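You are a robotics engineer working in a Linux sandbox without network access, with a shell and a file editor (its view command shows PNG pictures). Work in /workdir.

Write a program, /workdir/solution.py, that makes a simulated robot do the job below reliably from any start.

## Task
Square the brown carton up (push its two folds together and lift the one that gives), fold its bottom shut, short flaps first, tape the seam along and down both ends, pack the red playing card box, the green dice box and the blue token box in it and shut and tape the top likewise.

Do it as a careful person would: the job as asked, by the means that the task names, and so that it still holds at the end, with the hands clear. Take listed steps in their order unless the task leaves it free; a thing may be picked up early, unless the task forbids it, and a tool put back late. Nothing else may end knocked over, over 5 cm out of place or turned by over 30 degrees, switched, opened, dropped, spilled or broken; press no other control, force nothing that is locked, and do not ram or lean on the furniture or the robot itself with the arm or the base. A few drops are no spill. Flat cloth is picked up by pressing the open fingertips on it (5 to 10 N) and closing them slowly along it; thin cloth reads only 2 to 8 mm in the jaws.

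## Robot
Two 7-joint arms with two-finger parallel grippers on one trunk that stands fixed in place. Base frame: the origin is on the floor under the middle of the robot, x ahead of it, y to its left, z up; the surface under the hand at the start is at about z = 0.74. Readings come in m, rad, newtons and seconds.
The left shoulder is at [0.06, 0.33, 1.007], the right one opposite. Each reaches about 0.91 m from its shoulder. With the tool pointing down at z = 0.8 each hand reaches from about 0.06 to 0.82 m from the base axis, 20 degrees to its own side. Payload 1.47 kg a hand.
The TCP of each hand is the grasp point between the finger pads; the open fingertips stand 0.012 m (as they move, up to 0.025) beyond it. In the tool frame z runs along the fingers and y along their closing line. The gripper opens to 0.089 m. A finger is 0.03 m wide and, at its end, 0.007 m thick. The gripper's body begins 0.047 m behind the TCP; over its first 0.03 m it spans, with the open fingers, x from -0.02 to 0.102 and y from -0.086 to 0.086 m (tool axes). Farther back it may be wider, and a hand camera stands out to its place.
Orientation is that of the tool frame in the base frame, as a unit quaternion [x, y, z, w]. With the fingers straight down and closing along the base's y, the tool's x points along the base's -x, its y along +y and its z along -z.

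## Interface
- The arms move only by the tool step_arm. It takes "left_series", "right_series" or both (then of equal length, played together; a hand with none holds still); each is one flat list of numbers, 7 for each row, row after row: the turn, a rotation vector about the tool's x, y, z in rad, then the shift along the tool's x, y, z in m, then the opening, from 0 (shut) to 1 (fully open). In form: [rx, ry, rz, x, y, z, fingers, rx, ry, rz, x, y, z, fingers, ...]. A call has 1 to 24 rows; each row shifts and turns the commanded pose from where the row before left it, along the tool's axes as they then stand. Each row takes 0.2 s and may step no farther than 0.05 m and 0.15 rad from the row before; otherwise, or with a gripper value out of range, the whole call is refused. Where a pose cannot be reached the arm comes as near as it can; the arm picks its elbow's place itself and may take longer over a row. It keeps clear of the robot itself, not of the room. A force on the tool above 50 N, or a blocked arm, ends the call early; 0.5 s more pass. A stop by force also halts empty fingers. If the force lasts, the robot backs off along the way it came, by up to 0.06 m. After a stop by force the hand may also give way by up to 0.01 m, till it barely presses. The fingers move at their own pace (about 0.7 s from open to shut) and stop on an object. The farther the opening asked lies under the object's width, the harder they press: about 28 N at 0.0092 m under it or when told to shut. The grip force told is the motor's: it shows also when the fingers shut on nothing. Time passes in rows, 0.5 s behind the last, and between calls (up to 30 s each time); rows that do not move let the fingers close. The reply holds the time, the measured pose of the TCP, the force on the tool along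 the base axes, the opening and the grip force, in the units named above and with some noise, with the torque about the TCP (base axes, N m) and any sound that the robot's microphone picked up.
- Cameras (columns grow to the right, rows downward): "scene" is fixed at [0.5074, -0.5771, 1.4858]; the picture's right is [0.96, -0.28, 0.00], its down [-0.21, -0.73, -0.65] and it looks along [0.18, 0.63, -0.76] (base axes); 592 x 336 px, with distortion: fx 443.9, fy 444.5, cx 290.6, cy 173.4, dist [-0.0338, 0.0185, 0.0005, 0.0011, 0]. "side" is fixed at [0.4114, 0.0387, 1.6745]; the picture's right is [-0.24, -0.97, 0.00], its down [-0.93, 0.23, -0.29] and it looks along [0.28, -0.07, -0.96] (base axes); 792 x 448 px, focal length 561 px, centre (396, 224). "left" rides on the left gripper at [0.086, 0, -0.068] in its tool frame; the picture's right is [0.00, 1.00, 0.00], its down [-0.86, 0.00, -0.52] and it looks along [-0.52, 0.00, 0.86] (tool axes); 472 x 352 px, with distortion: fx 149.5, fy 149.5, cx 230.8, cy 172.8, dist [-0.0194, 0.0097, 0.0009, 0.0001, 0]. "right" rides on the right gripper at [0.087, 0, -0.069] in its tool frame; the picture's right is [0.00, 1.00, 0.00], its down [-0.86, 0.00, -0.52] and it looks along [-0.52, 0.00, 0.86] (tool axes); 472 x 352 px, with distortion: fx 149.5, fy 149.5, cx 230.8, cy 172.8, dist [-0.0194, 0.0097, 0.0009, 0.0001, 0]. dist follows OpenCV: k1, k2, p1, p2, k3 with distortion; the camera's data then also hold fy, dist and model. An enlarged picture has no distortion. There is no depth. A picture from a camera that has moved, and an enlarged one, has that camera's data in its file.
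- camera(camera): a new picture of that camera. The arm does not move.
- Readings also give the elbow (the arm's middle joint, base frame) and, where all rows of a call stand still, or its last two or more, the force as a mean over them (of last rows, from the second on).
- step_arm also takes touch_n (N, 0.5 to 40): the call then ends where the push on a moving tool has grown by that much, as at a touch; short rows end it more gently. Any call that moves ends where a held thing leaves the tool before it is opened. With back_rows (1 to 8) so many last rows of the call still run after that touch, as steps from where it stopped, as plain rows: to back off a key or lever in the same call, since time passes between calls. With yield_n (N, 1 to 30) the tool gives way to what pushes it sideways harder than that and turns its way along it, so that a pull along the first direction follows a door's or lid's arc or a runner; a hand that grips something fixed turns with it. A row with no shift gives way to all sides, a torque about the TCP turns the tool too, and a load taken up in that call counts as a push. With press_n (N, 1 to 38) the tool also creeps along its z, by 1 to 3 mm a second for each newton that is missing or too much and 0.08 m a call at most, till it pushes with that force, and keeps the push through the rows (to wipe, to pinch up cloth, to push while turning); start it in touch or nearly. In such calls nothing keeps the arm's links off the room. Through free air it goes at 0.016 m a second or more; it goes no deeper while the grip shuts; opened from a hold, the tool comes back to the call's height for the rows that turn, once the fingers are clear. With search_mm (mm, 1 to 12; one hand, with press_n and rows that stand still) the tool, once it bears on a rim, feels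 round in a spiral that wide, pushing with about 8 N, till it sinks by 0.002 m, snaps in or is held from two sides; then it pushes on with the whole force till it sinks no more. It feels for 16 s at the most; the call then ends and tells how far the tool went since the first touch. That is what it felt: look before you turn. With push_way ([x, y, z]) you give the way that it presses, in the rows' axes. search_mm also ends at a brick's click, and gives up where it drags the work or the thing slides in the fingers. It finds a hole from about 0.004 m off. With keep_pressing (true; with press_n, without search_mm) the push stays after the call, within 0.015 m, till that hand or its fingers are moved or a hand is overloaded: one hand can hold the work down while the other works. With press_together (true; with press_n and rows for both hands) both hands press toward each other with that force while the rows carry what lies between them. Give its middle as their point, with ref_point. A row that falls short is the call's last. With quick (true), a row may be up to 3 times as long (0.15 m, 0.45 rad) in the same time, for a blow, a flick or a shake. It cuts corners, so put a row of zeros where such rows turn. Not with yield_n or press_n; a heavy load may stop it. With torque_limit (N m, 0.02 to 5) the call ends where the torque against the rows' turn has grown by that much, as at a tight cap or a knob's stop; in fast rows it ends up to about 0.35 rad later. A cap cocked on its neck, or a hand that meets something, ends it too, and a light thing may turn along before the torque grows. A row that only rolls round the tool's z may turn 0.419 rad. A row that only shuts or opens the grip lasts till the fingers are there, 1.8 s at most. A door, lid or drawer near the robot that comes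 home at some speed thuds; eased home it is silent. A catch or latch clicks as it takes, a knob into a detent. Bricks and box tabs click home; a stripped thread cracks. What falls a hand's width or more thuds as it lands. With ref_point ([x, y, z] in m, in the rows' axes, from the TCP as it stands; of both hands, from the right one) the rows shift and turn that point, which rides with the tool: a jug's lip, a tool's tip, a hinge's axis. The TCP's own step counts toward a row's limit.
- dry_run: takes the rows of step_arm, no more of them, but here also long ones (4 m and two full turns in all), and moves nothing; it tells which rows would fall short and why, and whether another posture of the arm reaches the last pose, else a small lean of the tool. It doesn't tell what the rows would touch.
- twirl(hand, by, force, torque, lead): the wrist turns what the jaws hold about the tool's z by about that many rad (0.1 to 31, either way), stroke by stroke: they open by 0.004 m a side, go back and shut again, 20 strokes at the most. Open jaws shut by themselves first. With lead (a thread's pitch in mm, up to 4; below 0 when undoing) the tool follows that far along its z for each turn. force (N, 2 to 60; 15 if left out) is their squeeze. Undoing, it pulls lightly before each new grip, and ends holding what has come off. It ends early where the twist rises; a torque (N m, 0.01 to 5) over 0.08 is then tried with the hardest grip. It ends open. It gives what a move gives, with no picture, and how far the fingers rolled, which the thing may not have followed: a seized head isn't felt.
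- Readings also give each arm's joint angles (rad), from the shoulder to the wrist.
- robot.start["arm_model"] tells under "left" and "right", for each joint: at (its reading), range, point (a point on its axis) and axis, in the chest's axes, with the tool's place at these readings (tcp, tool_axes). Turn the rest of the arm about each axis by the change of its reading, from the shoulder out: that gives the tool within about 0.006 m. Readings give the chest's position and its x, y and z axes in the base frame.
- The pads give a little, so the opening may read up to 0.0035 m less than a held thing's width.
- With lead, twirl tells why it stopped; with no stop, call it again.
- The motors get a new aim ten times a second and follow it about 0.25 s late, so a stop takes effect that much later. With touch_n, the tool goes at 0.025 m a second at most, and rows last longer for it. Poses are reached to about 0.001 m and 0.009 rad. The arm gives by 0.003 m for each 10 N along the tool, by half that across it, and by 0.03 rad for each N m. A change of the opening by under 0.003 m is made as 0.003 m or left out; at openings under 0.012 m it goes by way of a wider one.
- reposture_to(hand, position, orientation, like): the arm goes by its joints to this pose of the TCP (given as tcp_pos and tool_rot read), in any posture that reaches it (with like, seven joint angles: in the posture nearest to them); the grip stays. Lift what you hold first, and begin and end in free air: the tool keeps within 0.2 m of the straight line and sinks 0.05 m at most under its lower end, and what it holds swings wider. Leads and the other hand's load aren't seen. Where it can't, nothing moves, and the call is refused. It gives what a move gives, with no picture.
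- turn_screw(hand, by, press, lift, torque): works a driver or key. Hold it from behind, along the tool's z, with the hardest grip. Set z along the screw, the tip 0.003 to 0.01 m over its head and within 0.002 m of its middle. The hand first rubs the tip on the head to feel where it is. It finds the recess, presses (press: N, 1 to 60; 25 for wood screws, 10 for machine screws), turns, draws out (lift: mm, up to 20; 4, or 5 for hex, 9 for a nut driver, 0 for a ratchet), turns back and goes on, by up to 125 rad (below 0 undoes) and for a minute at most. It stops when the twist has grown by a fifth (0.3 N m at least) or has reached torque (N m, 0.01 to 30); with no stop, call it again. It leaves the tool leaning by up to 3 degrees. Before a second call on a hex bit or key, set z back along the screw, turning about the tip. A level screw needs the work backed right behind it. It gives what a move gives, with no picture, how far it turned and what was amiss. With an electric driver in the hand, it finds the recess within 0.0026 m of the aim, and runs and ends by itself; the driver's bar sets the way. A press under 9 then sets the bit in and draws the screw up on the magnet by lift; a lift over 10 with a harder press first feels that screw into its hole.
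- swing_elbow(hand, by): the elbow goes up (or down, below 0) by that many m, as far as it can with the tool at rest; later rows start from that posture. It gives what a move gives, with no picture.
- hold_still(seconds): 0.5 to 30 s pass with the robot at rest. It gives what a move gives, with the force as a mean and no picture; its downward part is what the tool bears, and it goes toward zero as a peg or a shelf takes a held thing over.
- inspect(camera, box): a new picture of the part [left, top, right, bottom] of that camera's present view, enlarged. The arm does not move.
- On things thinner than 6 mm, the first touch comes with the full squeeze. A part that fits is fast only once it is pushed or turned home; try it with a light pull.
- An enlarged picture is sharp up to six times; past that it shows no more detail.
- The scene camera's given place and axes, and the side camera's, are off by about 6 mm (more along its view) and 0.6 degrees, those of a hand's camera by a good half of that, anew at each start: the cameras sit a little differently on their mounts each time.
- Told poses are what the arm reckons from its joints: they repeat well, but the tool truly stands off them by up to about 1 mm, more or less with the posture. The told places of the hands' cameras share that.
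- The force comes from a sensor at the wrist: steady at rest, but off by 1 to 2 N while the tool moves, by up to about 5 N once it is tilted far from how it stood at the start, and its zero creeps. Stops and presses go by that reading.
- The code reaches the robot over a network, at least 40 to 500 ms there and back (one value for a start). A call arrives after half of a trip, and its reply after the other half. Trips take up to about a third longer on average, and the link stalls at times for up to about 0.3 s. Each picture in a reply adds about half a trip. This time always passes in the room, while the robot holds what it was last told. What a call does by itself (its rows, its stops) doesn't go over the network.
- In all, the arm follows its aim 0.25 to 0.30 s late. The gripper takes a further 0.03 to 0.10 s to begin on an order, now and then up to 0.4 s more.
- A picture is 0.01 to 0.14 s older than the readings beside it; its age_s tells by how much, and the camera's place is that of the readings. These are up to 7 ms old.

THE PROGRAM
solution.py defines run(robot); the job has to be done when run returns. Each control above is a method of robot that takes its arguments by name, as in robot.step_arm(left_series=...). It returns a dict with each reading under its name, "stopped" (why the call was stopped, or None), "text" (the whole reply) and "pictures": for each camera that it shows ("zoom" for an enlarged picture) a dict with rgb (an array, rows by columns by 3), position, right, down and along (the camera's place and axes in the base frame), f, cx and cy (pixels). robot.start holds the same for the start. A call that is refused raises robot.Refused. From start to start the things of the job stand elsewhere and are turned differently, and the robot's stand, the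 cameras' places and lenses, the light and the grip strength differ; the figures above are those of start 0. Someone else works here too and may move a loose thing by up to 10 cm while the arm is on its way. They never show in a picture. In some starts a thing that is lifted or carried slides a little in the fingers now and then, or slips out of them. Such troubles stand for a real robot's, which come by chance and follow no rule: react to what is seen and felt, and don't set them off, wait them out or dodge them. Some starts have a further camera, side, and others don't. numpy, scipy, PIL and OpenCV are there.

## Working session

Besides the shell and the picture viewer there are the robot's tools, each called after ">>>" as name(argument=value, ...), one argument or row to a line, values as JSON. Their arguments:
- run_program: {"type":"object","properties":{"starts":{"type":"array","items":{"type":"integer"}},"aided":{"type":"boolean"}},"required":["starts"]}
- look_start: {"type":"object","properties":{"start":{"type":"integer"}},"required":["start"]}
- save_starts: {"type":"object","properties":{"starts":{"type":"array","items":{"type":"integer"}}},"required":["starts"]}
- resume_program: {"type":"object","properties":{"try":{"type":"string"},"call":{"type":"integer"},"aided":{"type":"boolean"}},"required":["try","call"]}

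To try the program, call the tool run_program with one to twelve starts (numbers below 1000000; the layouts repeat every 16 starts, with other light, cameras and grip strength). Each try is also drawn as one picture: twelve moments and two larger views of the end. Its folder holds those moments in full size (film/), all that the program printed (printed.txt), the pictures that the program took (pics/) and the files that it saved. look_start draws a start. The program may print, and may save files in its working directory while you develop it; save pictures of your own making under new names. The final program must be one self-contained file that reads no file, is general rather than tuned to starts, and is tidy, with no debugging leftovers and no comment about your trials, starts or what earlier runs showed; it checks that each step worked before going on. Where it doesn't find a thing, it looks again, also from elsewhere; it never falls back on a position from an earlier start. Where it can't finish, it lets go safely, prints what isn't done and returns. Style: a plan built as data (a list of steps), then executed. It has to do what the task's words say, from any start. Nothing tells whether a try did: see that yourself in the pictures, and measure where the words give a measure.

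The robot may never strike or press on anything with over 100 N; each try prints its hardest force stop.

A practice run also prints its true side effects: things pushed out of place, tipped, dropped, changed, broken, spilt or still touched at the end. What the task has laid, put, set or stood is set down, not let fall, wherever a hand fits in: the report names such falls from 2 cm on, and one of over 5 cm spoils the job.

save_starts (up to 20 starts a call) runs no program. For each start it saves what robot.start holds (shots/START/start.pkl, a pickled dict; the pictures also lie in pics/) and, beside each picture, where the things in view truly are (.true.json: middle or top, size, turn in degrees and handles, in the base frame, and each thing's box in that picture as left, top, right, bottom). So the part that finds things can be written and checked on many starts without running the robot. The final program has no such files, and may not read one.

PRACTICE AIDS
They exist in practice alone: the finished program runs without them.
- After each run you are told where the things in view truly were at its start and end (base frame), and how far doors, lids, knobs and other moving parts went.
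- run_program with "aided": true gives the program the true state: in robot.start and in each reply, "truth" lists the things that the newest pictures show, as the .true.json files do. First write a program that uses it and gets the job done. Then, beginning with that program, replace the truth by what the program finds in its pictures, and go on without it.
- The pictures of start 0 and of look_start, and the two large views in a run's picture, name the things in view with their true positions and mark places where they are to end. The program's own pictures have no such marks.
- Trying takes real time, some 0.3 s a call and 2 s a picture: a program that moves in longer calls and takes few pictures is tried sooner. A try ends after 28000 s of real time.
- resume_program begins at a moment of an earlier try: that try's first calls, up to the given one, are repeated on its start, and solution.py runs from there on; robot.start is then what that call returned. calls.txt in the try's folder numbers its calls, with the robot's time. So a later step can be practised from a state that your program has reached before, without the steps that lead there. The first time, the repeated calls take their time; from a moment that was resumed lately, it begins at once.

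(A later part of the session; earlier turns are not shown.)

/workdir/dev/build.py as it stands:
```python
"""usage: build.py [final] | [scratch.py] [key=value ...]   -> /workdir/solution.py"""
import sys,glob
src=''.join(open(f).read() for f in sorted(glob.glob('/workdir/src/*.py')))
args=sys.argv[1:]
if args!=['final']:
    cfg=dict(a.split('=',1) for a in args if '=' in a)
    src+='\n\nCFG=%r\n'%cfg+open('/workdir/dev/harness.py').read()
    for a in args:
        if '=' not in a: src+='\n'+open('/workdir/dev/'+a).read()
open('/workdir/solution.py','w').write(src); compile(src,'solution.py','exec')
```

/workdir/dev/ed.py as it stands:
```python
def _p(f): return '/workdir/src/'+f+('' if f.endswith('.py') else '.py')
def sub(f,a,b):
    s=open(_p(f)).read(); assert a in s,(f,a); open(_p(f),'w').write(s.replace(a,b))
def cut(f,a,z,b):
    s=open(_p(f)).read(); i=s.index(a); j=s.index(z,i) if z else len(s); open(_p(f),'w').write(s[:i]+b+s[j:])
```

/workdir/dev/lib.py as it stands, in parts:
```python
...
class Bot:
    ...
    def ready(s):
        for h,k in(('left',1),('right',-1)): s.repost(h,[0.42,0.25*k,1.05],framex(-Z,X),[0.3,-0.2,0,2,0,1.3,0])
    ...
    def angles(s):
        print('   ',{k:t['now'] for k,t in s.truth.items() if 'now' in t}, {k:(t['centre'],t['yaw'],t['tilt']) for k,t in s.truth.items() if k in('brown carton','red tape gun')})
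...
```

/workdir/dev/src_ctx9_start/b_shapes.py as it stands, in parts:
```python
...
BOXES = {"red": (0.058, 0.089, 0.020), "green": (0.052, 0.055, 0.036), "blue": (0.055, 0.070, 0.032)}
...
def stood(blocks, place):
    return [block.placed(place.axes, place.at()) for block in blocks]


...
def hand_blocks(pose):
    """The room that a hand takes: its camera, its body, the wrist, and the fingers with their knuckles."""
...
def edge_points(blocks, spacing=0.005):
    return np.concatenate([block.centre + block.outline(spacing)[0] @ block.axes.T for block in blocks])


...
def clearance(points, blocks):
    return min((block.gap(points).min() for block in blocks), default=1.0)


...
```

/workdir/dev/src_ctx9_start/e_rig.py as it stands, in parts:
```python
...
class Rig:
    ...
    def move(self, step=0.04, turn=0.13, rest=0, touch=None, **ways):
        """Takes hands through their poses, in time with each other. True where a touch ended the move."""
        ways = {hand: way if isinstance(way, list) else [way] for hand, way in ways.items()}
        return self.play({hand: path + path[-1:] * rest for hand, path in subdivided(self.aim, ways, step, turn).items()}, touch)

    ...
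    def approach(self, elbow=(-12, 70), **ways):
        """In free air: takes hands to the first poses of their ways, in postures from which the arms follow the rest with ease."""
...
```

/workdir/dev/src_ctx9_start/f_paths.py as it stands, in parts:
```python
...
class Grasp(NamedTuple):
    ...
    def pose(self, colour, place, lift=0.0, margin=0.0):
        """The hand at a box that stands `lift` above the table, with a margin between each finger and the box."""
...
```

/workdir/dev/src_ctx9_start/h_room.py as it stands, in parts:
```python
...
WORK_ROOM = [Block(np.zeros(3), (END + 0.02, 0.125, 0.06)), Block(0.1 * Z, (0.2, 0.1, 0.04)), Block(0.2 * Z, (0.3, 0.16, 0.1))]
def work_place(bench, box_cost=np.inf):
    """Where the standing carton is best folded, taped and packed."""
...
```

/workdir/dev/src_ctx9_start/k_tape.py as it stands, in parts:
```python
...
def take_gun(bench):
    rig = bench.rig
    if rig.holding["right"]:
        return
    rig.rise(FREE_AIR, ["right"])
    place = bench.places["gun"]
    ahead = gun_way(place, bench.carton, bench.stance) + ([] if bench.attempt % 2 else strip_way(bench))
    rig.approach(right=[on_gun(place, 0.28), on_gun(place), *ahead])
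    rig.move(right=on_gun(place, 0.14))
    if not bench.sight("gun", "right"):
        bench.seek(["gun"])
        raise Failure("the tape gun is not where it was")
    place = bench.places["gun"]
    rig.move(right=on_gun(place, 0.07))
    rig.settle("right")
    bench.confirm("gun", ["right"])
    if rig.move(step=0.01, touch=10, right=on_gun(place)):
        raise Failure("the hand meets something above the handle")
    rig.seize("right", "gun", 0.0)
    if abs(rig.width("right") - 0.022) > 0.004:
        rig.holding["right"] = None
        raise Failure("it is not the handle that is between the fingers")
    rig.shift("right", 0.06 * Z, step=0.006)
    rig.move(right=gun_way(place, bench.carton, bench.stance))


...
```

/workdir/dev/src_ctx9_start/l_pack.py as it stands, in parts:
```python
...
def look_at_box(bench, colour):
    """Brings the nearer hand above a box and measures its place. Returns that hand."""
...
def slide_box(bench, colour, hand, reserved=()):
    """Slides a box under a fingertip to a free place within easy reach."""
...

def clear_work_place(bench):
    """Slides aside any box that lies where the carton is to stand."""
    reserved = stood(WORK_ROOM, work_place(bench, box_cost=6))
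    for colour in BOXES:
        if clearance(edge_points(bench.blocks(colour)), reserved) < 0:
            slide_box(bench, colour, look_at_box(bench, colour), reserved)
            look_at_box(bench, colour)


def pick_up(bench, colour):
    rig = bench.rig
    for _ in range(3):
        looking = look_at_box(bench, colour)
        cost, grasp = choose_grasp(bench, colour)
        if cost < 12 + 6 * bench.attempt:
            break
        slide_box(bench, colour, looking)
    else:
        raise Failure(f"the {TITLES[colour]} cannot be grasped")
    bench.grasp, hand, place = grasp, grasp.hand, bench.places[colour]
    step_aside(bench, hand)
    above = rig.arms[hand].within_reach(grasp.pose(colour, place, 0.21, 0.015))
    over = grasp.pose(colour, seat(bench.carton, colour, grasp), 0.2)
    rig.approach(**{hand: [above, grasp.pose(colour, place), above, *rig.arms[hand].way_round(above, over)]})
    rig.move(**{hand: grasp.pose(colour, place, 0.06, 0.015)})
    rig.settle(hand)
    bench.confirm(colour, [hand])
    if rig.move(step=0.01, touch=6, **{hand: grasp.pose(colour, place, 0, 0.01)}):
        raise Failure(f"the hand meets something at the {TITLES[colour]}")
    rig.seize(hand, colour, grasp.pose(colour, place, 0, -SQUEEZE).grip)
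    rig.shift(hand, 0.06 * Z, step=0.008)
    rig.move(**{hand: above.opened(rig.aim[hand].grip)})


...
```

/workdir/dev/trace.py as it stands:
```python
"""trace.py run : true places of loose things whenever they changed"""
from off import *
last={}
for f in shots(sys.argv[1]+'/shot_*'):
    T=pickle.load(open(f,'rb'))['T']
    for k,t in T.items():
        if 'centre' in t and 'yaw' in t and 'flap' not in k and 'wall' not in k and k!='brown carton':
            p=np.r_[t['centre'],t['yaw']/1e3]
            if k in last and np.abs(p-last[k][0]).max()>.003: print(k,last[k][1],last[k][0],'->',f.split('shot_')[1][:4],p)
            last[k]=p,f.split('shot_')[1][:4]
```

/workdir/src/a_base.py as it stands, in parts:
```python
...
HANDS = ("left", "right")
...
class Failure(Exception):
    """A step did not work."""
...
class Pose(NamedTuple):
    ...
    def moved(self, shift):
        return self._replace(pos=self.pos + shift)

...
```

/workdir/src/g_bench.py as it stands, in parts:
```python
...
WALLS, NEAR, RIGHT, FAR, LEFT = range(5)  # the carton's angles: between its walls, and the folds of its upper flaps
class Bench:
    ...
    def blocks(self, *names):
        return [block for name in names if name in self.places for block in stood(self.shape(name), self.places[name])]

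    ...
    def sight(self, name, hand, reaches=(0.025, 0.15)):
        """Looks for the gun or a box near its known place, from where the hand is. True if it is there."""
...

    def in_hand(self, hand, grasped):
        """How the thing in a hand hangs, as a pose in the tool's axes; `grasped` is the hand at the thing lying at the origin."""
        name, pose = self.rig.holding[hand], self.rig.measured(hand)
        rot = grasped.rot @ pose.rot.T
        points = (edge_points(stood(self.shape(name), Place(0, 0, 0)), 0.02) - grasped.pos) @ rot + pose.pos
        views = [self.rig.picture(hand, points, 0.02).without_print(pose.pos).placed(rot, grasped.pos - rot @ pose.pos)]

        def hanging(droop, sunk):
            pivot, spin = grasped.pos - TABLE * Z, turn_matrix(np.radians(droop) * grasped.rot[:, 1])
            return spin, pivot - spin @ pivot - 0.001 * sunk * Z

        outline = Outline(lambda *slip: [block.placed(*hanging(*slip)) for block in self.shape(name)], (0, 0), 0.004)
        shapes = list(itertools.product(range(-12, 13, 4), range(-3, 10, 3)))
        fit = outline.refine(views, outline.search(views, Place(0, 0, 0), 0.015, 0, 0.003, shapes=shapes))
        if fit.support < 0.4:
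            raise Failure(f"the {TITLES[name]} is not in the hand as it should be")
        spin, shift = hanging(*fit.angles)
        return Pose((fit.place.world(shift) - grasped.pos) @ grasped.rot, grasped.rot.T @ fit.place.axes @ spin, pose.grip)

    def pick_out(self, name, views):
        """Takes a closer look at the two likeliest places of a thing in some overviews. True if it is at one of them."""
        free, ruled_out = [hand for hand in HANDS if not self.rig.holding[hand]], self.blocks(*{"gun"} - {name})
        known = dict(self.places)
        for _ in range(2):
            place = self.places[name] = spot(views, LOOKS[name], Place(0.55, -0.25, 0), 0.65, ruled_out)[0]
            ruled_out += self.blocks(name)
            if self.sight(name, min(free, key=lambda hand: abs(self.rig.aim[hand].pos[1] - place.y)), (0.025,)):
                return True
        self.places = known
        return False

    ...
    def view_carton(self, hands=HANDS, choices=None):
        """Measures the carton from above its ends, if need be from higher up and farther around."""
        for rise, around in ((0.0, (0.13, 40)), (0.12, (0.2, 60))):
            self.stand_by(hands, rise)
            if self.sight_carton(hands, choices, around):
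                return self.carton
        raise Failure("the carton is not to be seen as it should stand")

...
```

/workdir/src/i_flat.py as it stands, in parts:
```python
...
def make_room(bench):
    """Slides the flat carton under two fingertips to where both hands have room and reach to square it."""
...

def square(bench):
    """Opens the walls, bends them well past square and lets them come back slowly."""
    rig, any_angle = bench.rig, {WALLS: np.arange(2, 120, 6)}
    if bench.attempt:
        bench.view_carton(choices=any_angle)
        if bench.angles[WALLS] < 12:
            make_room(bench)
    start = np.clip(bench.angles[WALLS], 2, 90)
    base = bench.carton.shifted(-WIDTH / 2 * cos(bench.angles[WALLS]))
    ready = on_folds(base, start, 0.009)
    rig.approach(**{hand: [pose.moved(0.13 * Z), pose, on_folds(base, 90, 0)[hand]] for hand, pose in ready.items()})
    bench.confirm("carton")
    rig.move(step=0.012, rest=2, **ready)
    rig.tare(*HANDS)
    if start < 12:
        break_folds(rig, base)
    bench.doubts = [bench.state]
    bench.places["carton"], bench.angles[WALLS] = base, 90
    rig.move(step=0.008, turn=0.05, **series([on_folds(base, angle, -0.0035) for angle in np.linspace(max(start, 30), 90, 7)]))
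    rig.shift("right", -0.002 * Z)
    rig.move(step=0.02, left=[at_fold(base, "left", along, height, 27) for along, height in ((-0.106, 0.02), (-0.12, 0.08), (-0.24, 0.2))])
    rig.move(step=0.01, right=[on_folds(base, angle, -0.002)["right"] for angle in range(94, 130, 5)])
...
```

>>> resume_program(
  try="056_start4",
  call=51,
  aided=true,
)

```text
start 4: the program ran to its end; ended at 200 s after 39 calls; force stops 1, the hardest at 50 N; side effects: none; picture: runs/058_start4/film.png
truly, at the start (base frame, m): brown carton middle [0.502, -0.102, 0.742], turned -89.0 degrees; red playing card box middle [0.506, 0.102, 0.75], turned -150.0 degrees; brown carton inside top [0.462, -0.102, 0.813], turned -89.0 degrees; green dice box middle [0.649, 0.081, 0.758], turned -76.0 degrees; blue token box middle [0.764, 0.019, 0.756], turned -145.0 degrees; brown carton back bottom flap middle [0.422, -0.243, 0.751], turned to 0.0 degrees (shut 90.0, open 0.0); brown carton back wall middle [0.503, -0.242, 0.751], turned to 178.0 degrees (shut 90.0, open 0.0); brown carton right bottom flap middle [0.426, -0.273, 0.744], turned to -0.0 degrees (shut 90.0, open 0.0); brown carton right wall middle [0.504, -0.272, 0.744], turned to 2.0 degrees (shut 90.0, open 0.0); brown carton front bottom flap middle [0.42, -0.103, 0.742], turned to 0.0 degrees (shut 90.0, open 0.0); brown carton back top flap middle [0.585, -0.241, 0.751], turned to 0.0 degrees (shut 90.0, open 0.0); brown carton left bottom flap middle [0.424, -0.073, 0.748], turned to 0.0 degrees (shut 90.0, open 0.0); brown carton left wall middle [0.501, -0.072, 0.748], turned to 2.0 degrees (shut 90.0, open 0.0); brown carton front top flap middle [0.583, -0.101, 0.742], turned to 0.0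 degrees (shut 90.0, open 0.0); brown carton left top flap middle [0.579, -0.071, 0.748], turned to 0.0 degrees (shut 90.0, open 0.0); red tape gun middle [0.535, -0.432, 0.769], turned 11.0 degrees
truly, at the end (base frame, m): brown carton middle [0.388, -0.175, 0.856], turned -74.0 degrees; red playing card box middle [0.509, 0.127, 0.75], turned -152.0 degrees; brown carton inside top [0.457, -0.156, 0.896], turned -74.0 degrees; green dice box middle [0.649, 0.081, 0.758], turned -76.0 degrees; blue token box middle [0.764, 0.019, 0.756], turned -145.0 degrees; brown carton right bottom flap middle [0.485, -0.255, 0.934], turned to 0.0 degrees (shut 90.0, open 0.0); brown carton left bottom flap middle [0.43, -0.059, 0.934], turned to 0.0 degrees (shut 90.0, open 0.0); brown carton right wall middle [0.485, -0.255, 0.856], turned to 89.3 degrees (shut 90.0, open 0.0); brown carton back bottom flap middle [0.527, -0.138, 0.938], turned to 0.0 degrees (shut 90.0, open 0.0); brown carton front bottom flap middle [0.388, -0.175, 0.938], turned to 0.0 degrees (shut 90.0, open 0.0); brown carton left wall middle [0.43, -0.059, 0.856], turned to 89.3 degrees (shut 90.0, open 0.0); brown carton back wall middle [0.527, -0.138, 0.856], turned to 90.7 degrees (shut 90.0, open 0.0); brown carton right top flap middle [0.485, -0.255, 0.779], turned to 0.0 degrees (shut 90.0, open 0.0); brown carton left top flap middle [0.43, -0.059, 0.779], turned to -0.0 degrees (shut 90.0, open 0.0); red tape gun middle [0.535, -0.432, 0.769], turned 11.0 degrees; brown carton back top flap middle [0.527, -0.139, 0.775], turned to 0.4 degrees (shut 90.0, open 0.0)
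truly, parts that move: brown carton back bottom flap turns from 90 (shut) to 0 (open) degrees: 0 at the start, 0 to 0 on the way, 0 at the end; brown carton back wall turns from 90 (shut) to 0 (open) degrees: 178 at the start, 45 to 178 on the way, 90.7 at the end; brown carton right bottom flap turns from 90 (shut) to 0 (open) degrees: -0 at the start, -0 to -0 on the way, 0 at the end; brown carton right wall turns from 90 (shut) to 0 (open) degrees: 2 at the start, 2 to 135 on the way, 89.3 at the end; brown carton front bottom flap turns from 90 (shut) to 0 (open) degrees: 0 at the start, 0 to 0 on the way, 0 at the end; brown carton back top flap turns from 90 (shut) to 0 (open) degrees: 0 at the start, 0 to 0.5 on the way, 0.4 at the end; brown carton left bottom flap turns from 90 (shut) to 0 (open) degrees: 0 at the start, 0 to 0 on the way, 0 at the end; brown carton left wall turns from 90 (shut) to 0 (open) degrees: 2 at the start, 2 to 135 on the way, 89.3 at the end
square: test
4@35 5@55 6@74 t 199 real 196
```

```bash
cd /workdir; sed 's/ sw[-0-9]* q\[[^]]*\]//g' runs/058_start4/log.txt | cut -c1-150 | grep -v "stand_by\|back_off" | head -30; cd dev; python trace.py 058_start4
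```

```text
35 resumed 4.st [ 1.037   0.4832  0.1623  0.9549  0.4851 -0.1176  0.8693]
35 ===== 4 square
35 TROUBLE Failure('test') sq2:2039
38 t112 sq2>square>view_carton L F[ 0.  -0.2  0.3] w88.9/0 e0.6 R F[-0.3 -0.4 -0.4] w88.9/0 e1.5 
40 FIT lying n2 at [  0.488  -0.17  -89.943] sup 0.50 {0: 38} ERR 2.5 -97.5 -0.0 z -0.7 | walls 82 flaps [0, 0, 0, 0] 4.5s
40 FIT lying n2 at [  0.485  -0.073 -90.049] sup 0.80 {0: 81} ERR -0.3 -0.8 -0.2 z -0.7 | walls 82 flaps [0, 0, 0, 0] 4.5s
41 t125 sq2>square>approach L F[ 0.2 -0.1 -0.2] w0.0/23 e1.1 R F[ 0.  -0.1 -0.2] w0.0/20 e1.1 
43 FIT lying n2 at [  0.485  -0.073 -89.957] sup 0.80 {} ERR -0.3 -0.1 -0.1 z -0.7 | walls 82 flaps [0, 0, 0, 0] 0.4s
44 t130 sq2>square L F[-3.8  0.3 30.5] w0.0/23 e20.4 R F[-0.2  0.1 -0.1] w0.0/20 e1.3 
45 t132 sq2>square L F[ 3.   0.3 -2.4] w0.0/22 e20.5 R F[ 0.1 -1.5 -0.3] w0.0/22 e1.4 
46 t133 sq2>square R F[-0.2 -2.4  0.1] w0.0/22 e1.4 
47 t137 sq2>square L F[  3.4  -0.6 -30.7] w0.0/23 e0.8 
48 t141 sq2>square R F[ 0.  -0.8  0.4] w0.0/20 e1.3 
49 t144 sq2>square R F[-0.4 -2.1  3.7] w0.0/22 e1.8 
50 t149 sq2>square R F[0.2 0.  0.1] w0.0/20 e1.1 
51 t151 sq2>square R F[ 0.1 -0.2 -0.2] w0.0/20 e1.2 
52 t152 sq2>square>view_carton R F[ 0.  -0.2 -0.3] w0.0/19 e0.9 
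53 t155 sq2>square>view_carton L F[  4.   -0.5 -30.8] w88.9/0 e1.0 R F[-0.1 -0.3 -0.2] w88.9/0 e1.0 
55 FIT lying n2 at [  0.485  -0.044 -91.025] sup 0.81 {0: 87} ERR -0.2 -0.8 -0.2 z 0.1 | walls 87 flaps [0, 0, 0, 0] 4.9s
55 FIT lying n2 at [  0.485  -0.044 -91.025] sup 0.80 {0: 87} ERR -0.2 -0.8 -0.2 z 0.1 | walls 87 flaps [0, 0, 0, 0] 4.7s
55 ===== 5 stand it bottom up
58 FIT lying n2 at [  0.485  -0.044 -90.949] sup 0.79 {} ERR -0.4 -0.5 -0.1 z 0.1 | walls 87 flaps [0, 0, 0, 0] 0.4s
59 t173 roll>approach L F[  3.3  -0.7 -31.3] w0.0/23 e1.5 R F[-0.5 -0.9 -0.5] w48.8/0 e0.8 
60 t174 roll L F[  3.9  -0.7 -30.5] w0.0/22 e1.0 R F[-0.2 -1.  -0.8] w48.8/0 e0.9 
62 FIT lying n2 at [  0.486  -0.043 -90.963] sup 0.82 {} ERR 0.1 -0.1 -0.1 z 0.1 | walls 87 flaps [0, 0, 0, 0] 0.4s
63 t178 roll L F[  3.2  -0.6 -30.9] w0.0/23 e0.7 R F[-0.3 -0.7 -0.5] w48.8/0 e0.3 
64 t180 roll>bear L F[0.7 5.9 1.2] w0.0/23 e3.6 R F[ 0.3 -6.   0.9] w49.1/0 e3.5 
65 t182 roll>bear L F[0.  7.7 1.7] w0.0/23 e4.3 R F[-0.7 -8.   1.4] w49.1/1 e4.3 
66 t187 roll L F[-1.5  7.1 -0.2] w0.0/23 e4.6 R F[ 2.6 -8.4  0.4] w49.1/1 e4.2 
67 t189 roll L F[-1.6  6.3  0. ] w0.0/22 e4.8 R F[ 2.1 -7.7  0. ] w49.1/0 e4.2 
red playing card box 0043 [ 0.506  0.103  0.75  -0.15 ] -> 0055 [ 0.509  0.127  0.75  -0.152]
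```

```bash
cd /workdir/dev; python - <<'E'
from ed import *
sub('i_flat','''    rig, any_angle = bench.rig, {WALLS: np.arange(2, 120, 6)}
    if bench.attempt:
        bench.view_carton(choices=any_angle)
        if bench.angles[WALLS] < 12:
            make_room(bench)
''','''    rig = bench.rig
    if bench.attempt:
        if is_square(bench):
            return
        if bench.angles[WALLS] < 12:
            make_room(bench)
''')
sub('i_flat','''    bench.view_carton(choices=any_angle)
    if abs(bench.angles[WALLS] - 90) > 13:
''','''    if not is_square(bench):
''')
sub('i_flat','''def square(bench):''','''def is_square(bench):
    bench.view_carton(choices={WALLS: np.arange(2, 120, 6)})
    bench.glance_around()
    return abs(bench.angles[WALLS] - 90) < 13


def square(bench):''')
sub('i_flat','''    rig.approach(**{hand: [pose.moved(0.13 * Z), pose, on''','''    clear_away(bench, hand_blocks(ready["left"]))
    rig.approach(**{hand: [pose.moved(0.13 * Z), pose, on''')
sub('i_flat','''    rig.move(step=0.012, rest=2, **ready)
''','''    if rig.move(step=0.012, rest=2, touch=10, **ready):
        raise Failure("a hand meets something beside the folds")
''')
sub('g_bench','''    def in_hand(self''','''    def glance_around(self):
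        """Notes where the gun and the boxes on the table now lie, as far as the hands see them from where they are."""
        for name in ("gun", *BOXES):
            if name not in self.packed:
                self.sight(name, self.nearest_hand(self.places[name]))

    def nearest_hand(self, place):
        return min((hand for hand in HANDS if not self.rig.holding[hand]), key=lambda hand: abs(self.rig.aim[hand].pos[1] - place.y))

    def in_hand(self''')
sub('g_bench','''        free, ruled_out = [hand for hand in HANDS if not self.rig.holding[hand]], self.blocks(*{"gun"} - {name})
        known = dict(self.places)
''','''        known, ruled_out = dict(self.places), self.blocks(*{"gun"} - {name})
''')
sub('g_bench','min(free, key=lambda hand: abs(self.rig.aim[hand].pos[1] - place.y))','self.nearest_hand(place)')
cut('l_pack','def clear_work_place','def pick_up','''def clear_away(bench, reserved):
    """Slides aside any box that lies in some blocks."""
    for colour in BOXES:
        if clearance(edge_points(bench.blocks(colour)), reserved) < 0:
            slide_box(bench, colour, look_at_box(bench, colour), reserved)
            look_at_box(bench, colour)


def clear_work_place(bench):
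    clear_away(bench, stood(WORK_ROOM, work_place(bench, box_cost=6)))


''')
E
grep -n "def sight\|sight_carton\|Bench\.\w* *=" fake.py | cut -c1-160; python build.py tries=4; timeout 500 python fake.py 4 stop=6 | tail -5
```

```text
49:Bench.sight_carton=lambda s,*a,**k:s.doubts.clear() or True; Bench.sight=lambda *a,**k:True; Rig.picture=lambda *a,**k:None
53:Bench.in_hand=lambda s,hand,g: Pose((TABLE*Z-g.pos)@g.rot,g.rot.T,s.rig.aim[hand].grip)
L4 [  0.46  -0.16 -74.4 ] t83 rep 0 4 squareL armcarton -8
```

>>> run_program(
  starts=[4,6,10,11,14],
  aided=true,
)

```text
start 4: the program ran to its end; ended at 843 s after 391 calls; force stops 0; side effects: none; picture: runs/059_start4/film.png
truly, at the start (base frame, m): brown carton middle [0.502, -0.102, 0.742], turned -89.0 degrees; red playing card box middle [0.506, 0.102, 0.75], turned -150.0 degrees; brown carton inside top [0.462, -0.102, 0.813], turned -89.0 degrees; green dice box middle [0.649, 0.081, 0.758], turned -76.0 degrees; blue token box middle [0.764, 0.019, 0.756], turned -145.0 degrees; brown carton back bottom flap middle [0.422, -0.243, 0.751], turned to 0.0 degrees (shut 90.0, open 0.0); brown carton back wall middle [0.503, -0.242, 0.751], turned to 178.0 degrees (shut 90.0, open 0.0); brown carton right bottom flap middle [0.426, -0.273, 0.744], turned to -0.0 degrees (shut 90.0, open 0.0); brown carton right wall middle [0.504, -0.272, 0.744], turned to 2.0 degrees (shut 90.0, open 0.0); brown carton front bottom flap middle [0.42, -0.103, 0.742], turned to 0.0 degrees (shut 90.0, open 0.0); brown carton back top flap middle [0.585, -0.241, 0.751], turned to 0.0 degrees (shut 90.0, open 0.0); brown carton left bottom flap middle [0.424, -0.073, 0.748], turned to 0.0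 degrees (shut 90.0, open 0.0); brown carton left wall middle [0.501, -0.072, 0.748], turned to 2.0 degrees (shut 90.0, open 0.0); brown carton front top flap middle [0.583, -0.101, 0.742], turned to 0.0 degrees (shut 90.0, open 0.0); brown carton left top flap middle [0.579, -0.071, 0.748], turned to 0.0 degrees (shut 90.0, open 0.0); red tape gun middle [0.535, -0.432, 0.769], turned 11.0 degrees
truly, at the end (base frame, m): brown carton middle [0.528, -0.13, 0.787], turned -66.0 degrees; red playing card box middle [0.463, -0.158, 0.753], turned -66.0 degrees; brown carton inside top [0.463, -0.16, 0.748], turned -66.0 degrees; green dice box middle [0.428, -0.173, 0.781], turned 114.0 degrees; blue token box middle [0.489, -0.145, 0.779], turned -66.0 degrees; brown carton right top flap middle [0.49, -0.218, 0.829], turned to 90.2 degrees (shut 90.0, open 0.0); brown carton left top flap middle [0.433, -0.098, 0.829], turned to 90.1 degrees (shut 90.0, open 0.0); brown carton back top flap middle [0.428, -0.17, 0.833], turned to 90.3 degrees (shut 90.0, open 0.0); brown carton front top flap middle [0.496, -0.145, 0.833], turned to 90.3 degrees (shut 90.0, open 0.0); brown carton right wall middle [0.504, -0.251, 0.787], turned to 91.8 degrees (shut 90.0, open 0.0); brown carton left wall middle [0.42, -0.065, 0.787], turned to 91.8 degrees (shut 90.0, open 0.0); brown carton back wall middle [0.395, -0.185, 0.787], turned to 88.2 degrees (shut 90.0, open 0.0); red tape gun middle [0.534, -0.431, 0.769], turned 10.0 degrees; brown carton left bottom flap middle [0.433, -0.098, 0.745], turned to 89.7 degrees (shut 90.0, open 0.0); brown carton back bottom flap middle [0.428, -0.17, 0.742], turned to 90.0 degrees (shut 90.0, open 0.0); brown carton front bottom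 flap middle [0.496, -0.145, 0.742], turned to 90.0 degrees (shut 90.0, open 0.0)
truly, parts that move: brown carton back bottom flap turns from 90 (shut) to 0 (open) degrees: 0 at the start, 0 to 90.3 on the way, 90 at the end; brown carton back wall turns from 90 (shut) to 0 (open) degrees: 178 at the start, 45 to 178 on the way, 88.2 at the end; brown carton right bottom flap turns from 90 (shut) to 0 (open) degrees: -0 at the start, -0 to 167.1 on the way, 89.7 at the end; brown carton right wall turns from 90 (shut) to 0 (open) degrees: 2 at the start, 2 to 135 on the way, 91.8 at the end; brown carton front bottom flap turns from 90 (shut) to 0 (open) degrees: 0 at the start, 0 to 90.4 on the way, 90 at the end; brown carton back top flap turns from 90 (shut) to 0 (open) degrees: 0 at the start, -103.6 to 90.4 on the way, 90.3 at the end; brown carton left bottom flap turns from 90 (shut) to 0 (open) degrees: 0 at the start, 0 to 166.3 on the way, 89.7 at the end; brown carton left wall turns from 90 (shut) to 0 (open) degrees: 2 at the start, 2 to 135 on the way, 91.8 at the end
0@0 1@14 2@22 3@22 4@35 5@64 6@83 7@95 8@106 9@118 10@163 11@174 12@179 13@197 14@217 15@229 16@250 17@272 18@293 19@305 20@317 21@328 22@374 23@385 24@390 25@391 t 843 real 1768

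start 6: the program ran to its end; ended at 787 s after 402 calls; force stops 0; side effects: none; picture: runs/059_start6/film.png
truly, at the start (base frame, m): brown carton middle [0.464, -0.304, 0.742], turned -119.0 degrees; red playing card box middle [0.38, -0.046, 0.75], turned -79.0 degrees; brown carton inside top [0.429, -0.285, 0.813], turned -119.0 degrees; green dice box middle [0.524, -0.08, 0.758], turned -114.0 degrees; blue token box middle [0.695, -0.055, 0.756], turned 115.0 degrees; brown carton back wall middle [0.397, -0.427, 0.751], turned to 178.0 degrees (shut 90.0, open 0.0); brown carton back bottom flap middle [0.325, -0.388, 0.751], turned to 0.0 degrees (shut 90.0, open 0.0); brown carton right wall middle [0.382, -0.454, 0.744], turned to 2.0 degrees (shut 90.0, open 0.0); brown carton back top flap middle [0.468, -0.466, 0.751], turned to 0.0 degrees (shut 90.0, open 0.0); brown carton left wall middle [0.478, -0.278, 0.748], turned to 2.0 degrees (shut 90.0, open 0.0); brown carton right bottom flap middle [0.314, -0.416, 0.744], turned to -0.0 degrees (shut 90.0, open 0.0); brown carton front bottom flap middle [0.393, -0.265, 0.742], turned to 0.0 degrees (shut 90.0, open 0.0); brown carton left bottom flap middle [0.411, -0.241, 0.748], turned to 0.0 degrees (shut 90.0, open 0.0); brown carton right top flap middle [0.45, -0.491, 0.744], turned to -0.0 degrees (shut 90.0, open 0.0); brown carton front top flap middle [0.535, -0.343, 0.742], turned to 0.0 degrees (shut 90.0, open 0.0); brown carton left top flap middle [0.546, -0.315, 0.748], turned to 0.0 degrees (shut 90.0, open 0.0)
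truly, at the end (base frame, m): brown carton middle [0.534, -0.259, 0.787], turned -77.0 degrees; red playing card box middle [0.465, -0.274, 0.754], turned 102.0 degrees; brown carton inside top [0.464, -0.275, 0.748], turned -77.0 degrees; green dice box middle [0.428, -0.281, 0.781], turned -167.0 degrees; blue token box middle [0.494, -0.267, 0.779], turned 102.0 degrees; brown carton right top flap middle [0.479, -0.338, 0.829], turned to 90.1 degrees (shut 90.0, open 0.0); brown carton left top flap middle [0.449, -0.21, 0.829], turned to 90.0 degrees (shut 90.0, open 0.0); brown carton front top flap middle [0.499, -0.267, 0.833], turned to 90.3 degrees (shut 90.0, open 0.0); brown carton back top flap middle [0.428, -0.281, 0.833], turned to 90.3 degrees (shut 90.0, open 0.0); brown carton right wall middle [0.486, -0.373, 0.787], turned to 90.7 degrees (shut 90.0, open 0.0); brown carton left wall middle [0.441, -0.175, 0.787], turned to 90.7 degrees (shut 90.0, open 0.0); brown carton back wall middle [0.394, -0.289, 0.787], turned to 89.3 degrees (shut 90.0, open 0.0); brown carton left bottom flap middle [0.449, -0.21, 0.745], turned to 89.7 degrees (shut 90.0, open 0.0); brown carton front bottom flap middle [0.499, -0.267, 0.742], turned to 90.0 degrees (shut 90.0, open 0.0); brown carton back bottom flap middle [0.428, -0.281, 0.742], turned to 90.0 degrees (shut 90.0, open 0.0); red tape gun middle [0.531, -0.633, 0.769], turned 13.0 degrees
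truly, parts that move: brown carton back wall turns from 90 (shut) to 0 (open) degrees: 178 at the start, 45.2 to 178 on the way, 89.3 at the end; brown carton back bottom flap turns from 90 (shut) to 0 (open) degrees: 0 at the start, -0.1 to 90.3 on the way, 90 at the end; brown carton right wall turns from 90 (shut) to 0 (open) degrees: 2 at the start, 2 to 134.9 on the way, 90.7 at the end; brown carton back top flap turns from 90 (shut) to 0 (open) degrees: 0 at the start, -99.1 to 90.4 on the way, 90.3 at the end; brown carton left wall turns from 90 (shut) to 0 (open) degrees: 2 at the start, 2 to 134.8 on the way, 90.7 at the end; brown carton right bottom flap turns from 90 (shut) to 0 (open) degrees: -0 at the start, -0 to 166.2 on the way, 89.7 at the end; brown carton front bottom flap turns from 90 (shut) to 0 (open) degrees: 0 at the start, -0.1 to 90.4 on the way, 90 at the end; brown carton left bottom flap turns from 90 (shut) to 0 (open) degrees: 0 at the start, 0 to 163.6 on the way, 89.7 at the end
0@0 1@14 2@22 3@22 4@35 5@63 6@82 7@94 8@105 9@117 10@166 11@177 12@182 13@203 14@222 15@233 16@257 17@279 18@302 19@314 20@326 21@337 22@385 23@396 24@401 25@402 t 787 real 1621

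start 10: the program ran to its end; ended at 617 s after 184 calls; force stops 0; side effects: tt spool0 was pushed out of place; picture: runs/059_start10/film.png
truly, at the start (base frame, m): brown carton middle [0.502, -0.204, 0.742], turned -112.0 degrees; red playing card box middle [0.503, -0.025, 0.75], turned 31.0 degrees; brown carton inside top [0.465, -0.189, 0.813], turned -112.0 degrees; green dice box middle [0.72, -0.207, 0.758], turned 66.0 degrees; blue token box middle [0.663, -0.098, 0.756], turned 173.0 degrees; brown carton back bottom flap middle [0.374, -0.304, 0.751], turned to 0.0 degrees (shut 90.0, open 0.0); brown carton back wall middle [0.45, -0.334, 0.751], turned to 178.0 degrees (shut 90.0, open 0.0); brown carton right bottom flap middle [0.367, -0.333, 0.744], turned to -0.0 degrees (shut 90.0, open 0.0); brown carton right wall middle [0.439, -0.362, 0.744], turned to 2.0 degrees (shut 90.0, open 0.0); brown carton left bottom flap middle [0.441, -0.147, 0.748], turned to 0.0 degrees (shut 90.0, open 0.0); brown carton back top flap middle [0.525, -0.364, 0.751], turned to 0.0 degrees (shut 90.0, open 0.0); brown carton right top flap middle [0.511, -0.39, 0.744], turned to -0.0 degrees (shut 90.0, open 0.0); brown carton left wall middle [0.513, -0.176, 0.748], turned to 2.0 degrees (shut 90.0, open 0.0); brown carton front bottom flap middle [0.426, -0.174, 0.742], turned to 0.0 degrees (shut 90.0, open 0.0); brown carton front top flap middle [0.577, -0.234, 0.742], turned to 0.0 degrees (shut 90.0, open 0.0); brown carton left top flap middle [0.585, -0.205, 0.748], turned to 0.0 degrees (shut 90.0, open 0.0)
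truly, at the end (base frame, m): brown carton middle [0.398, -0.272, 0.856], turned -82.0 degrees; red playing card box middle [0.503, -0.025, 0.75], turned 31.0 degrees; brown carton inside top [0.469, -0.262, 0.896], turned -82.0 degrees; green dice box middle [0.72, -0.207, 0.758], turned 66.0 degrees; blue token box middle [0.663, -0.098, 0.756], turned 173.0 degrees; brown carton left bottom flap middle [0.46, -0.193, 0.899], turned to 88.7 degrees (shut 90.0, open 0.0); brown carton left wall middle [0.454, -0.158, 0.856], turned to 92.0 degrees (shut 90.0, open 0.0); brown carton front bottom flap middle [0.421, -0.268, 0.929], turned to 42.1 degrees (shut 90.0, open 0.0); brown carton back bottom flap middle [0.515, -0.25, 0.928], turned to 42.7 degrees (shut 90.0, open 0.0); brown carton back wall middle [0.539, -0.246, 0.856], turned to 88.0 degrees (shut 90.0, open 0.0); brown carton right bottom flap middle [0.476, -0.325, 0.899], turned to 88.4 degrees (shut 90.0, open 0.0); brown carton left top flap middle [0.454, -0.158, 0.779], turned to 0.0 degrees (shut 90.0, open 0.0); red tape gun middle [0.475, -0.732, 0.769], turned 101.0 degrees; valve spool middle [0.376, -0.788, 0.752], turned -100.0 degrees; valve spool middle [0.416, -0.833, 0.764], turned -98.0 degrees; white washer middle [0.491, -0.773, 0.75], turned 0.0 degrees
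truly, parts that move: brown carton back bottom flap turns from 90 (shut) to 0 (open) degrees: 0 at the start, 0 to 85.3 on the way, 42.7 at the end; brown carton back wall turns from 90 (shut) to 0 (open) degrees: 178 at the start, 45.2 to 178 on the way, 88 at the end; brown carton right bottom flap turns from 90 (shut) to 0 (open) degrees: -0 at the start, -0 to 167.1 on the way, 88.4 at the end; brown carton right wall turns from 90 (shut) to 0 (open) degrees: 2 at the start, 2 to 134.8 on the way, 92 at the end; brown carton left bottom flap turns from 90 (shut) to 0 (open) degrees: 0 at the start, 0 to 167.3 on the way, 88.7 at the end; brown carton back top flap turns from 90 (shut) to 0 (open) degrees: 0 at the start, -0.1 to 0.8 on the way, 0.8 at the end; brown carton right top flap turns from 90 (shut) to 0 (open) degrees: -0 at the start, -0 to -0 on the way, -0 at the end; brown carton left wall turns from 90 (shut) to 0 (open) degrees: 2 at the start, 2 to 134.8 on the way, 92 at the end
take the tape gun: the tape gun is not between the fingers
take the tape gun: not found: tape gun
take the tape gun: not found: tape gun
take the tape gun: not found: tape gun
GAVE UP 8 take the tape gun
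0@0 1@14 2@22 3@22 4@36 5@65 6@84 7@96 8@107 t 617 real 1406

start 11: the program ran to its end; ended at 684 s after 305 calls; force stops 0; side effects: none; picture: runs/059_start11/film.png
truly, at the start (base frame, m): brown carton middle [0.681, -0.155, 0.742], turned -91.0 degrees; red playing card box middle [0.428, -0.037, 0.75], turned 155.0 degrees; brown carton inside top [0.642, -0.154, 0.813], turned -91.0 degrees; green dice box middle [0.652, 0.015, 0.758], turned 151.0 degrees; blue token box middle [0.779, 0.001, 0.756], turned -75.0 degrees; brown carton back bottom flap middle [0.597, -0.293, 0.751], turned to 0.0 degrees (shut 90.0, open 0.0); brown carton left bottom flap middle [0.604, -0.123, 0.748], turned to 0.0 degrees (shut 90.0, open 0.0); brown carton right bottom flap middle [0.601, -0.324, 0.744], turned to -0.0 degrees (shut 90.0, open 0.0); brown carton front bottom flap middle [0.6, -0.153, 0.742], turned to 0.0 degrees (shut 90.0, open 0.0); brown carton left wall middle [0.682, -0.125, 0.748], turned to 2.0 degrees (shut 90.0, open 0.0); brown carton back wall middle [0.679, -0.295, 0.751], turned to 178.0 degrees (shut 90.0, open 0.0)
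truly, at the end (base frame, m): brown carton middle [0.532, -0.236, 0.787], turned -76.0 degrees; red playing card box middle [0.463, -0.252, 0.755], turned 106.0 degrees; brown carton inside top [0.463, -0.254, 0.748], turned -76.0 degrees; green dice box middle [0.508, -0.076, 0.758], turned 167.0 degrees; blue token box middle [0.779, 0.001, 0.756], turned -75.0 degrees; brown carton left top flap middle [0.437, -0.154, 0.865], turned to -0.0 degrees (shut 90.0, open 0.0); brown carton front top flap middle [0.561, -0.229, 0.853], turned to -55.8 degrees (shut 90.0, open 0.0); brown carton left wall middle [0.437, -0.154, 0.787], turned to 91.3 degrees (shut 90.0, open 0.0); brown carton back top flap middle [0.364, -0.276, 0.854], turned to -53.6 degrees (shut 90.0, open 0.0); brown carton right top flap middle [0.488, -0.351, 0.865], turned to -0.0 degrees (shut 90.0, open 0.0); brown carton left bottom flap middle [0.445, -0.188, 0.746], turned to 89.9 degrees (shut 90.0, open 0.0); brown carton back wall middle [0.392, -0.269, 0.787], turned to 88.7 degrees (shut 90.0, open 0.0); brown carton front bottom flap middle [0.497, -0.245, 0.742], turned to 90.2 degrees (shut 90.0, open 0.0); brown carton back bottom flap middle [0.427, -0.26, 0.742], turned to 90.3 degrees (shut 90.0, open 0.0); brown carton right wall middle [0.487, -0.351, 0.787], turned to 91.3 degrees (shut 90.0, open 0.0); brown carton right bottom flap middle [0.479, -0.316, 0.746], turned to 89.9 degrees (shut 90.0, open 0.0)
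truly, parts that move: brown carton back bottom flap turns from 90 (shut) to 0 (open) degrees: 0 at the start, 0 to 90.3 on the way, 90.3 at the end; brown carton left bottom flap turns from 90 (shut) to 0 (open) degrees: 0 at the start, 0 to 164.7 on the way, 89.9 at the end; brown carton right bottom flap turns from 90 (shut) to 0 (open) degrees: -0 at the start, -0 to 167.2 on the way, 89.9 at the end; brown carton front bottom flap turns from 90 (shut) to 0 (open) degrees: 0 at the start, 0 to 90.4 on the way, 90.2 at the end; brown carton left wall turns from 90 (shut) to 0 (open) degrees: 2 at the start, 2 to 135 on the way, 91.3 at the end; brown carton back wall turns from 90 (shut) to 0 (open) degrees: 178 at the start, 45 to 178 on the way, 88.7 at the end; brown carton right wall turns from 90 (shut) to 0 (open) degrees: 2 at the start, 2 to 135 on the way, 91.3 at the end; brown carton back top flap turns from 90 (shut) to 0 (open) degrees: 0 at the start, -101.2 to 3.3 on the way, -53.6 at the end
pack the green dice box: the green dice box is not where it was
pack the green dice box: the green dice box is not between the fingers
pack the green dice box: the green dice box is not where it was
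pack the green dice box: the green dice box is not where it was
GAVE UP 16 pack the green dice box
0@0 1@14 2@22 3@22 4@37 5@68 6@90 7@102 8@113 9@125 10@172 11@184 12@189 13@207 14@225 15@237 16@259 t 684 real 1320

start 14: the program ran to its end; ended at 870 s after 394 calls; force stops 0; side effects: none; picture: runs/059_start14/film.png
truly, at the start (base frame, m): brown carton middle [0.485, -0.122, 0.742], turned -60.0 degrees; red playing card box middle [0.495, 0.088, 0.75], turned 79.0 degrees; brown carton inside top [0.451, -0.141, 0.813], turned -60.0 degrees; green dice box middle [0.609, 0.093, 0.758], turned -105.0 degrees; blue token box middle [0.709, 0.042, 0.756], turned 151.0 degrees; brown carton left bottom flap middle [0.403, -0.134, 0.748], turned to 0.0 degrees (shut 90.0, open 0.0); brown carton front bottom flap middle [0.415, -0.162, 0.742], turned to 0.0 degrees (shut 90.0, open 0.0); brown carton back bottom flap middle [0.484, -0.283, 0.751], turned to 0.0 degrees (shut 90.0, open 0.0); brown carton left wall middle [0.47, -0.095, 0.748], turned to 2.0 degrees (shut 90.0, open 0.0); brown carton left top flap middle [0.537, -0.057, 0.748], turned to 0.0 degrees (shut 90.0, open 0.0); brown carton back wall middle [0.555, -0.243, 0.751], turned to 178.0 degrees (shut 90.0, open 0.0); brown carton front top flap middle [0.556, -0.081, 0.742], turned to 0.0 degrees (shut 90.0, open 0.0); brown carton back top flap middle [0.625, -0.203, 0.751], turned to 0.0 degrees (shut 90.0, open 0.0)
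truly, at the end (base frame, m): brown carton middle [0.547, -0.177, 0.787], turned -70.0 degrees; red playing card box middle [0.48, -0.199, 0.755], turned 111.0 degrees; brown carton inside top [0.48, -0.202, 0.748], turned -70.0 degrees; green dice box middle [0.446, -0.212, 0.783], turned 20.0 degrees; blue token box middle [0.507, -0.189, 0.781], turned 110.0 degrees; brown carton right top flap middle [0.503, -0.261, 0.829], turned to 90.0 degrees (shut 90.0, open 0.0); brown carton left top flap middle [0.455, -0.138, 0.829], turned to 90.0 degrees (shut 90.0, open 0.0); brown carton front top flap middle [0.514, -0.189, 0.833], turned to 90.3 degrees (shut 90.0, open 0.0); brown carton back top flap middle [0.444, -0.21, 0.833], turned to 90.3 degrees (shut 90.0, open 0.0); brown carton right wall middle [0.514, -0.295, 0.787], turned to 92.1 degrees (shut 90.0, open 0.0); brown carton left wall middle [0.444, -0.104, 0.787], turned to 92.1 degrees (shut 90.0, open 0.0); brown carton back wall middle [0.411, -0.222, 0.787], turned to 87.9 degrees (shut 90.0, open 0.0); brown carton left bottom flap middle [0.455, -0.138, 0.745], turned to 89.7 degrees (shut 90.0, open 0.0); red tape gun middle [0.569, -0.525, 0.769], turned -7.0 degrees; brown carton front bottom flap middle [0.514, -0.189, 0.742], turned to 90.0 degrees (shut 90.0, open 0.0); brown carton back bottom flap middle [0.444, -0.21, 0.742], turned to 90.0 degrees (shut 90.0, open 0.0)
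truly, parts that move: brown carton left bottom flap turns from 90 (shut) to 0 (open) degrees: 0 at the start, 0 to 166 on the way, 89.7 at the end; brown carton front bottom flap turns from 90 (shut) to 0 (open) degrees: 0 at the start, 0 to 90.4 on the way, 90 at the end; brown carton back bottom flap turns from 90 (shut) to 0 (open) degrees: 0 at the start, 0 to 90.3 on the way, 90 at the end; brown carton left wall turns from 90 (shut) to 0 (open) degrees: 2 at the start, 2 to 134.9 on the way, 92.1 at the end; brown carton left top flap turns from 90 (shut) to 0 (open) degrees: 0 at the start, 0 to 165.3 on the way, 90 at the end; brown carton back wall turns from 90 (shut) to 0 (open) degrees: 178 at the start, 45.1 to 178 on the way, 87.9 at the end; brown carton front top flap turns from 90 (shut) to 0 (open) degrees: 0 at the start, -102.7 to 90.3 on the way, 90.3 at the end; brown carton back top flap turns from 90 (shut) to 0 (open) degrees: 0 at the start, -100.7 to 90.4 on the way, 90.3 at the end
0@0 1@14 2@22 3@22 4@35 5@65 6@84 7@98 8@109 9@121 10@167 11@178 12@183 13@201 14@219 15@230 16@251 17@272 18@294 19@306 20@318 21@329 22@376 23@388 24@393 25@394 t 870 real 1833
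```

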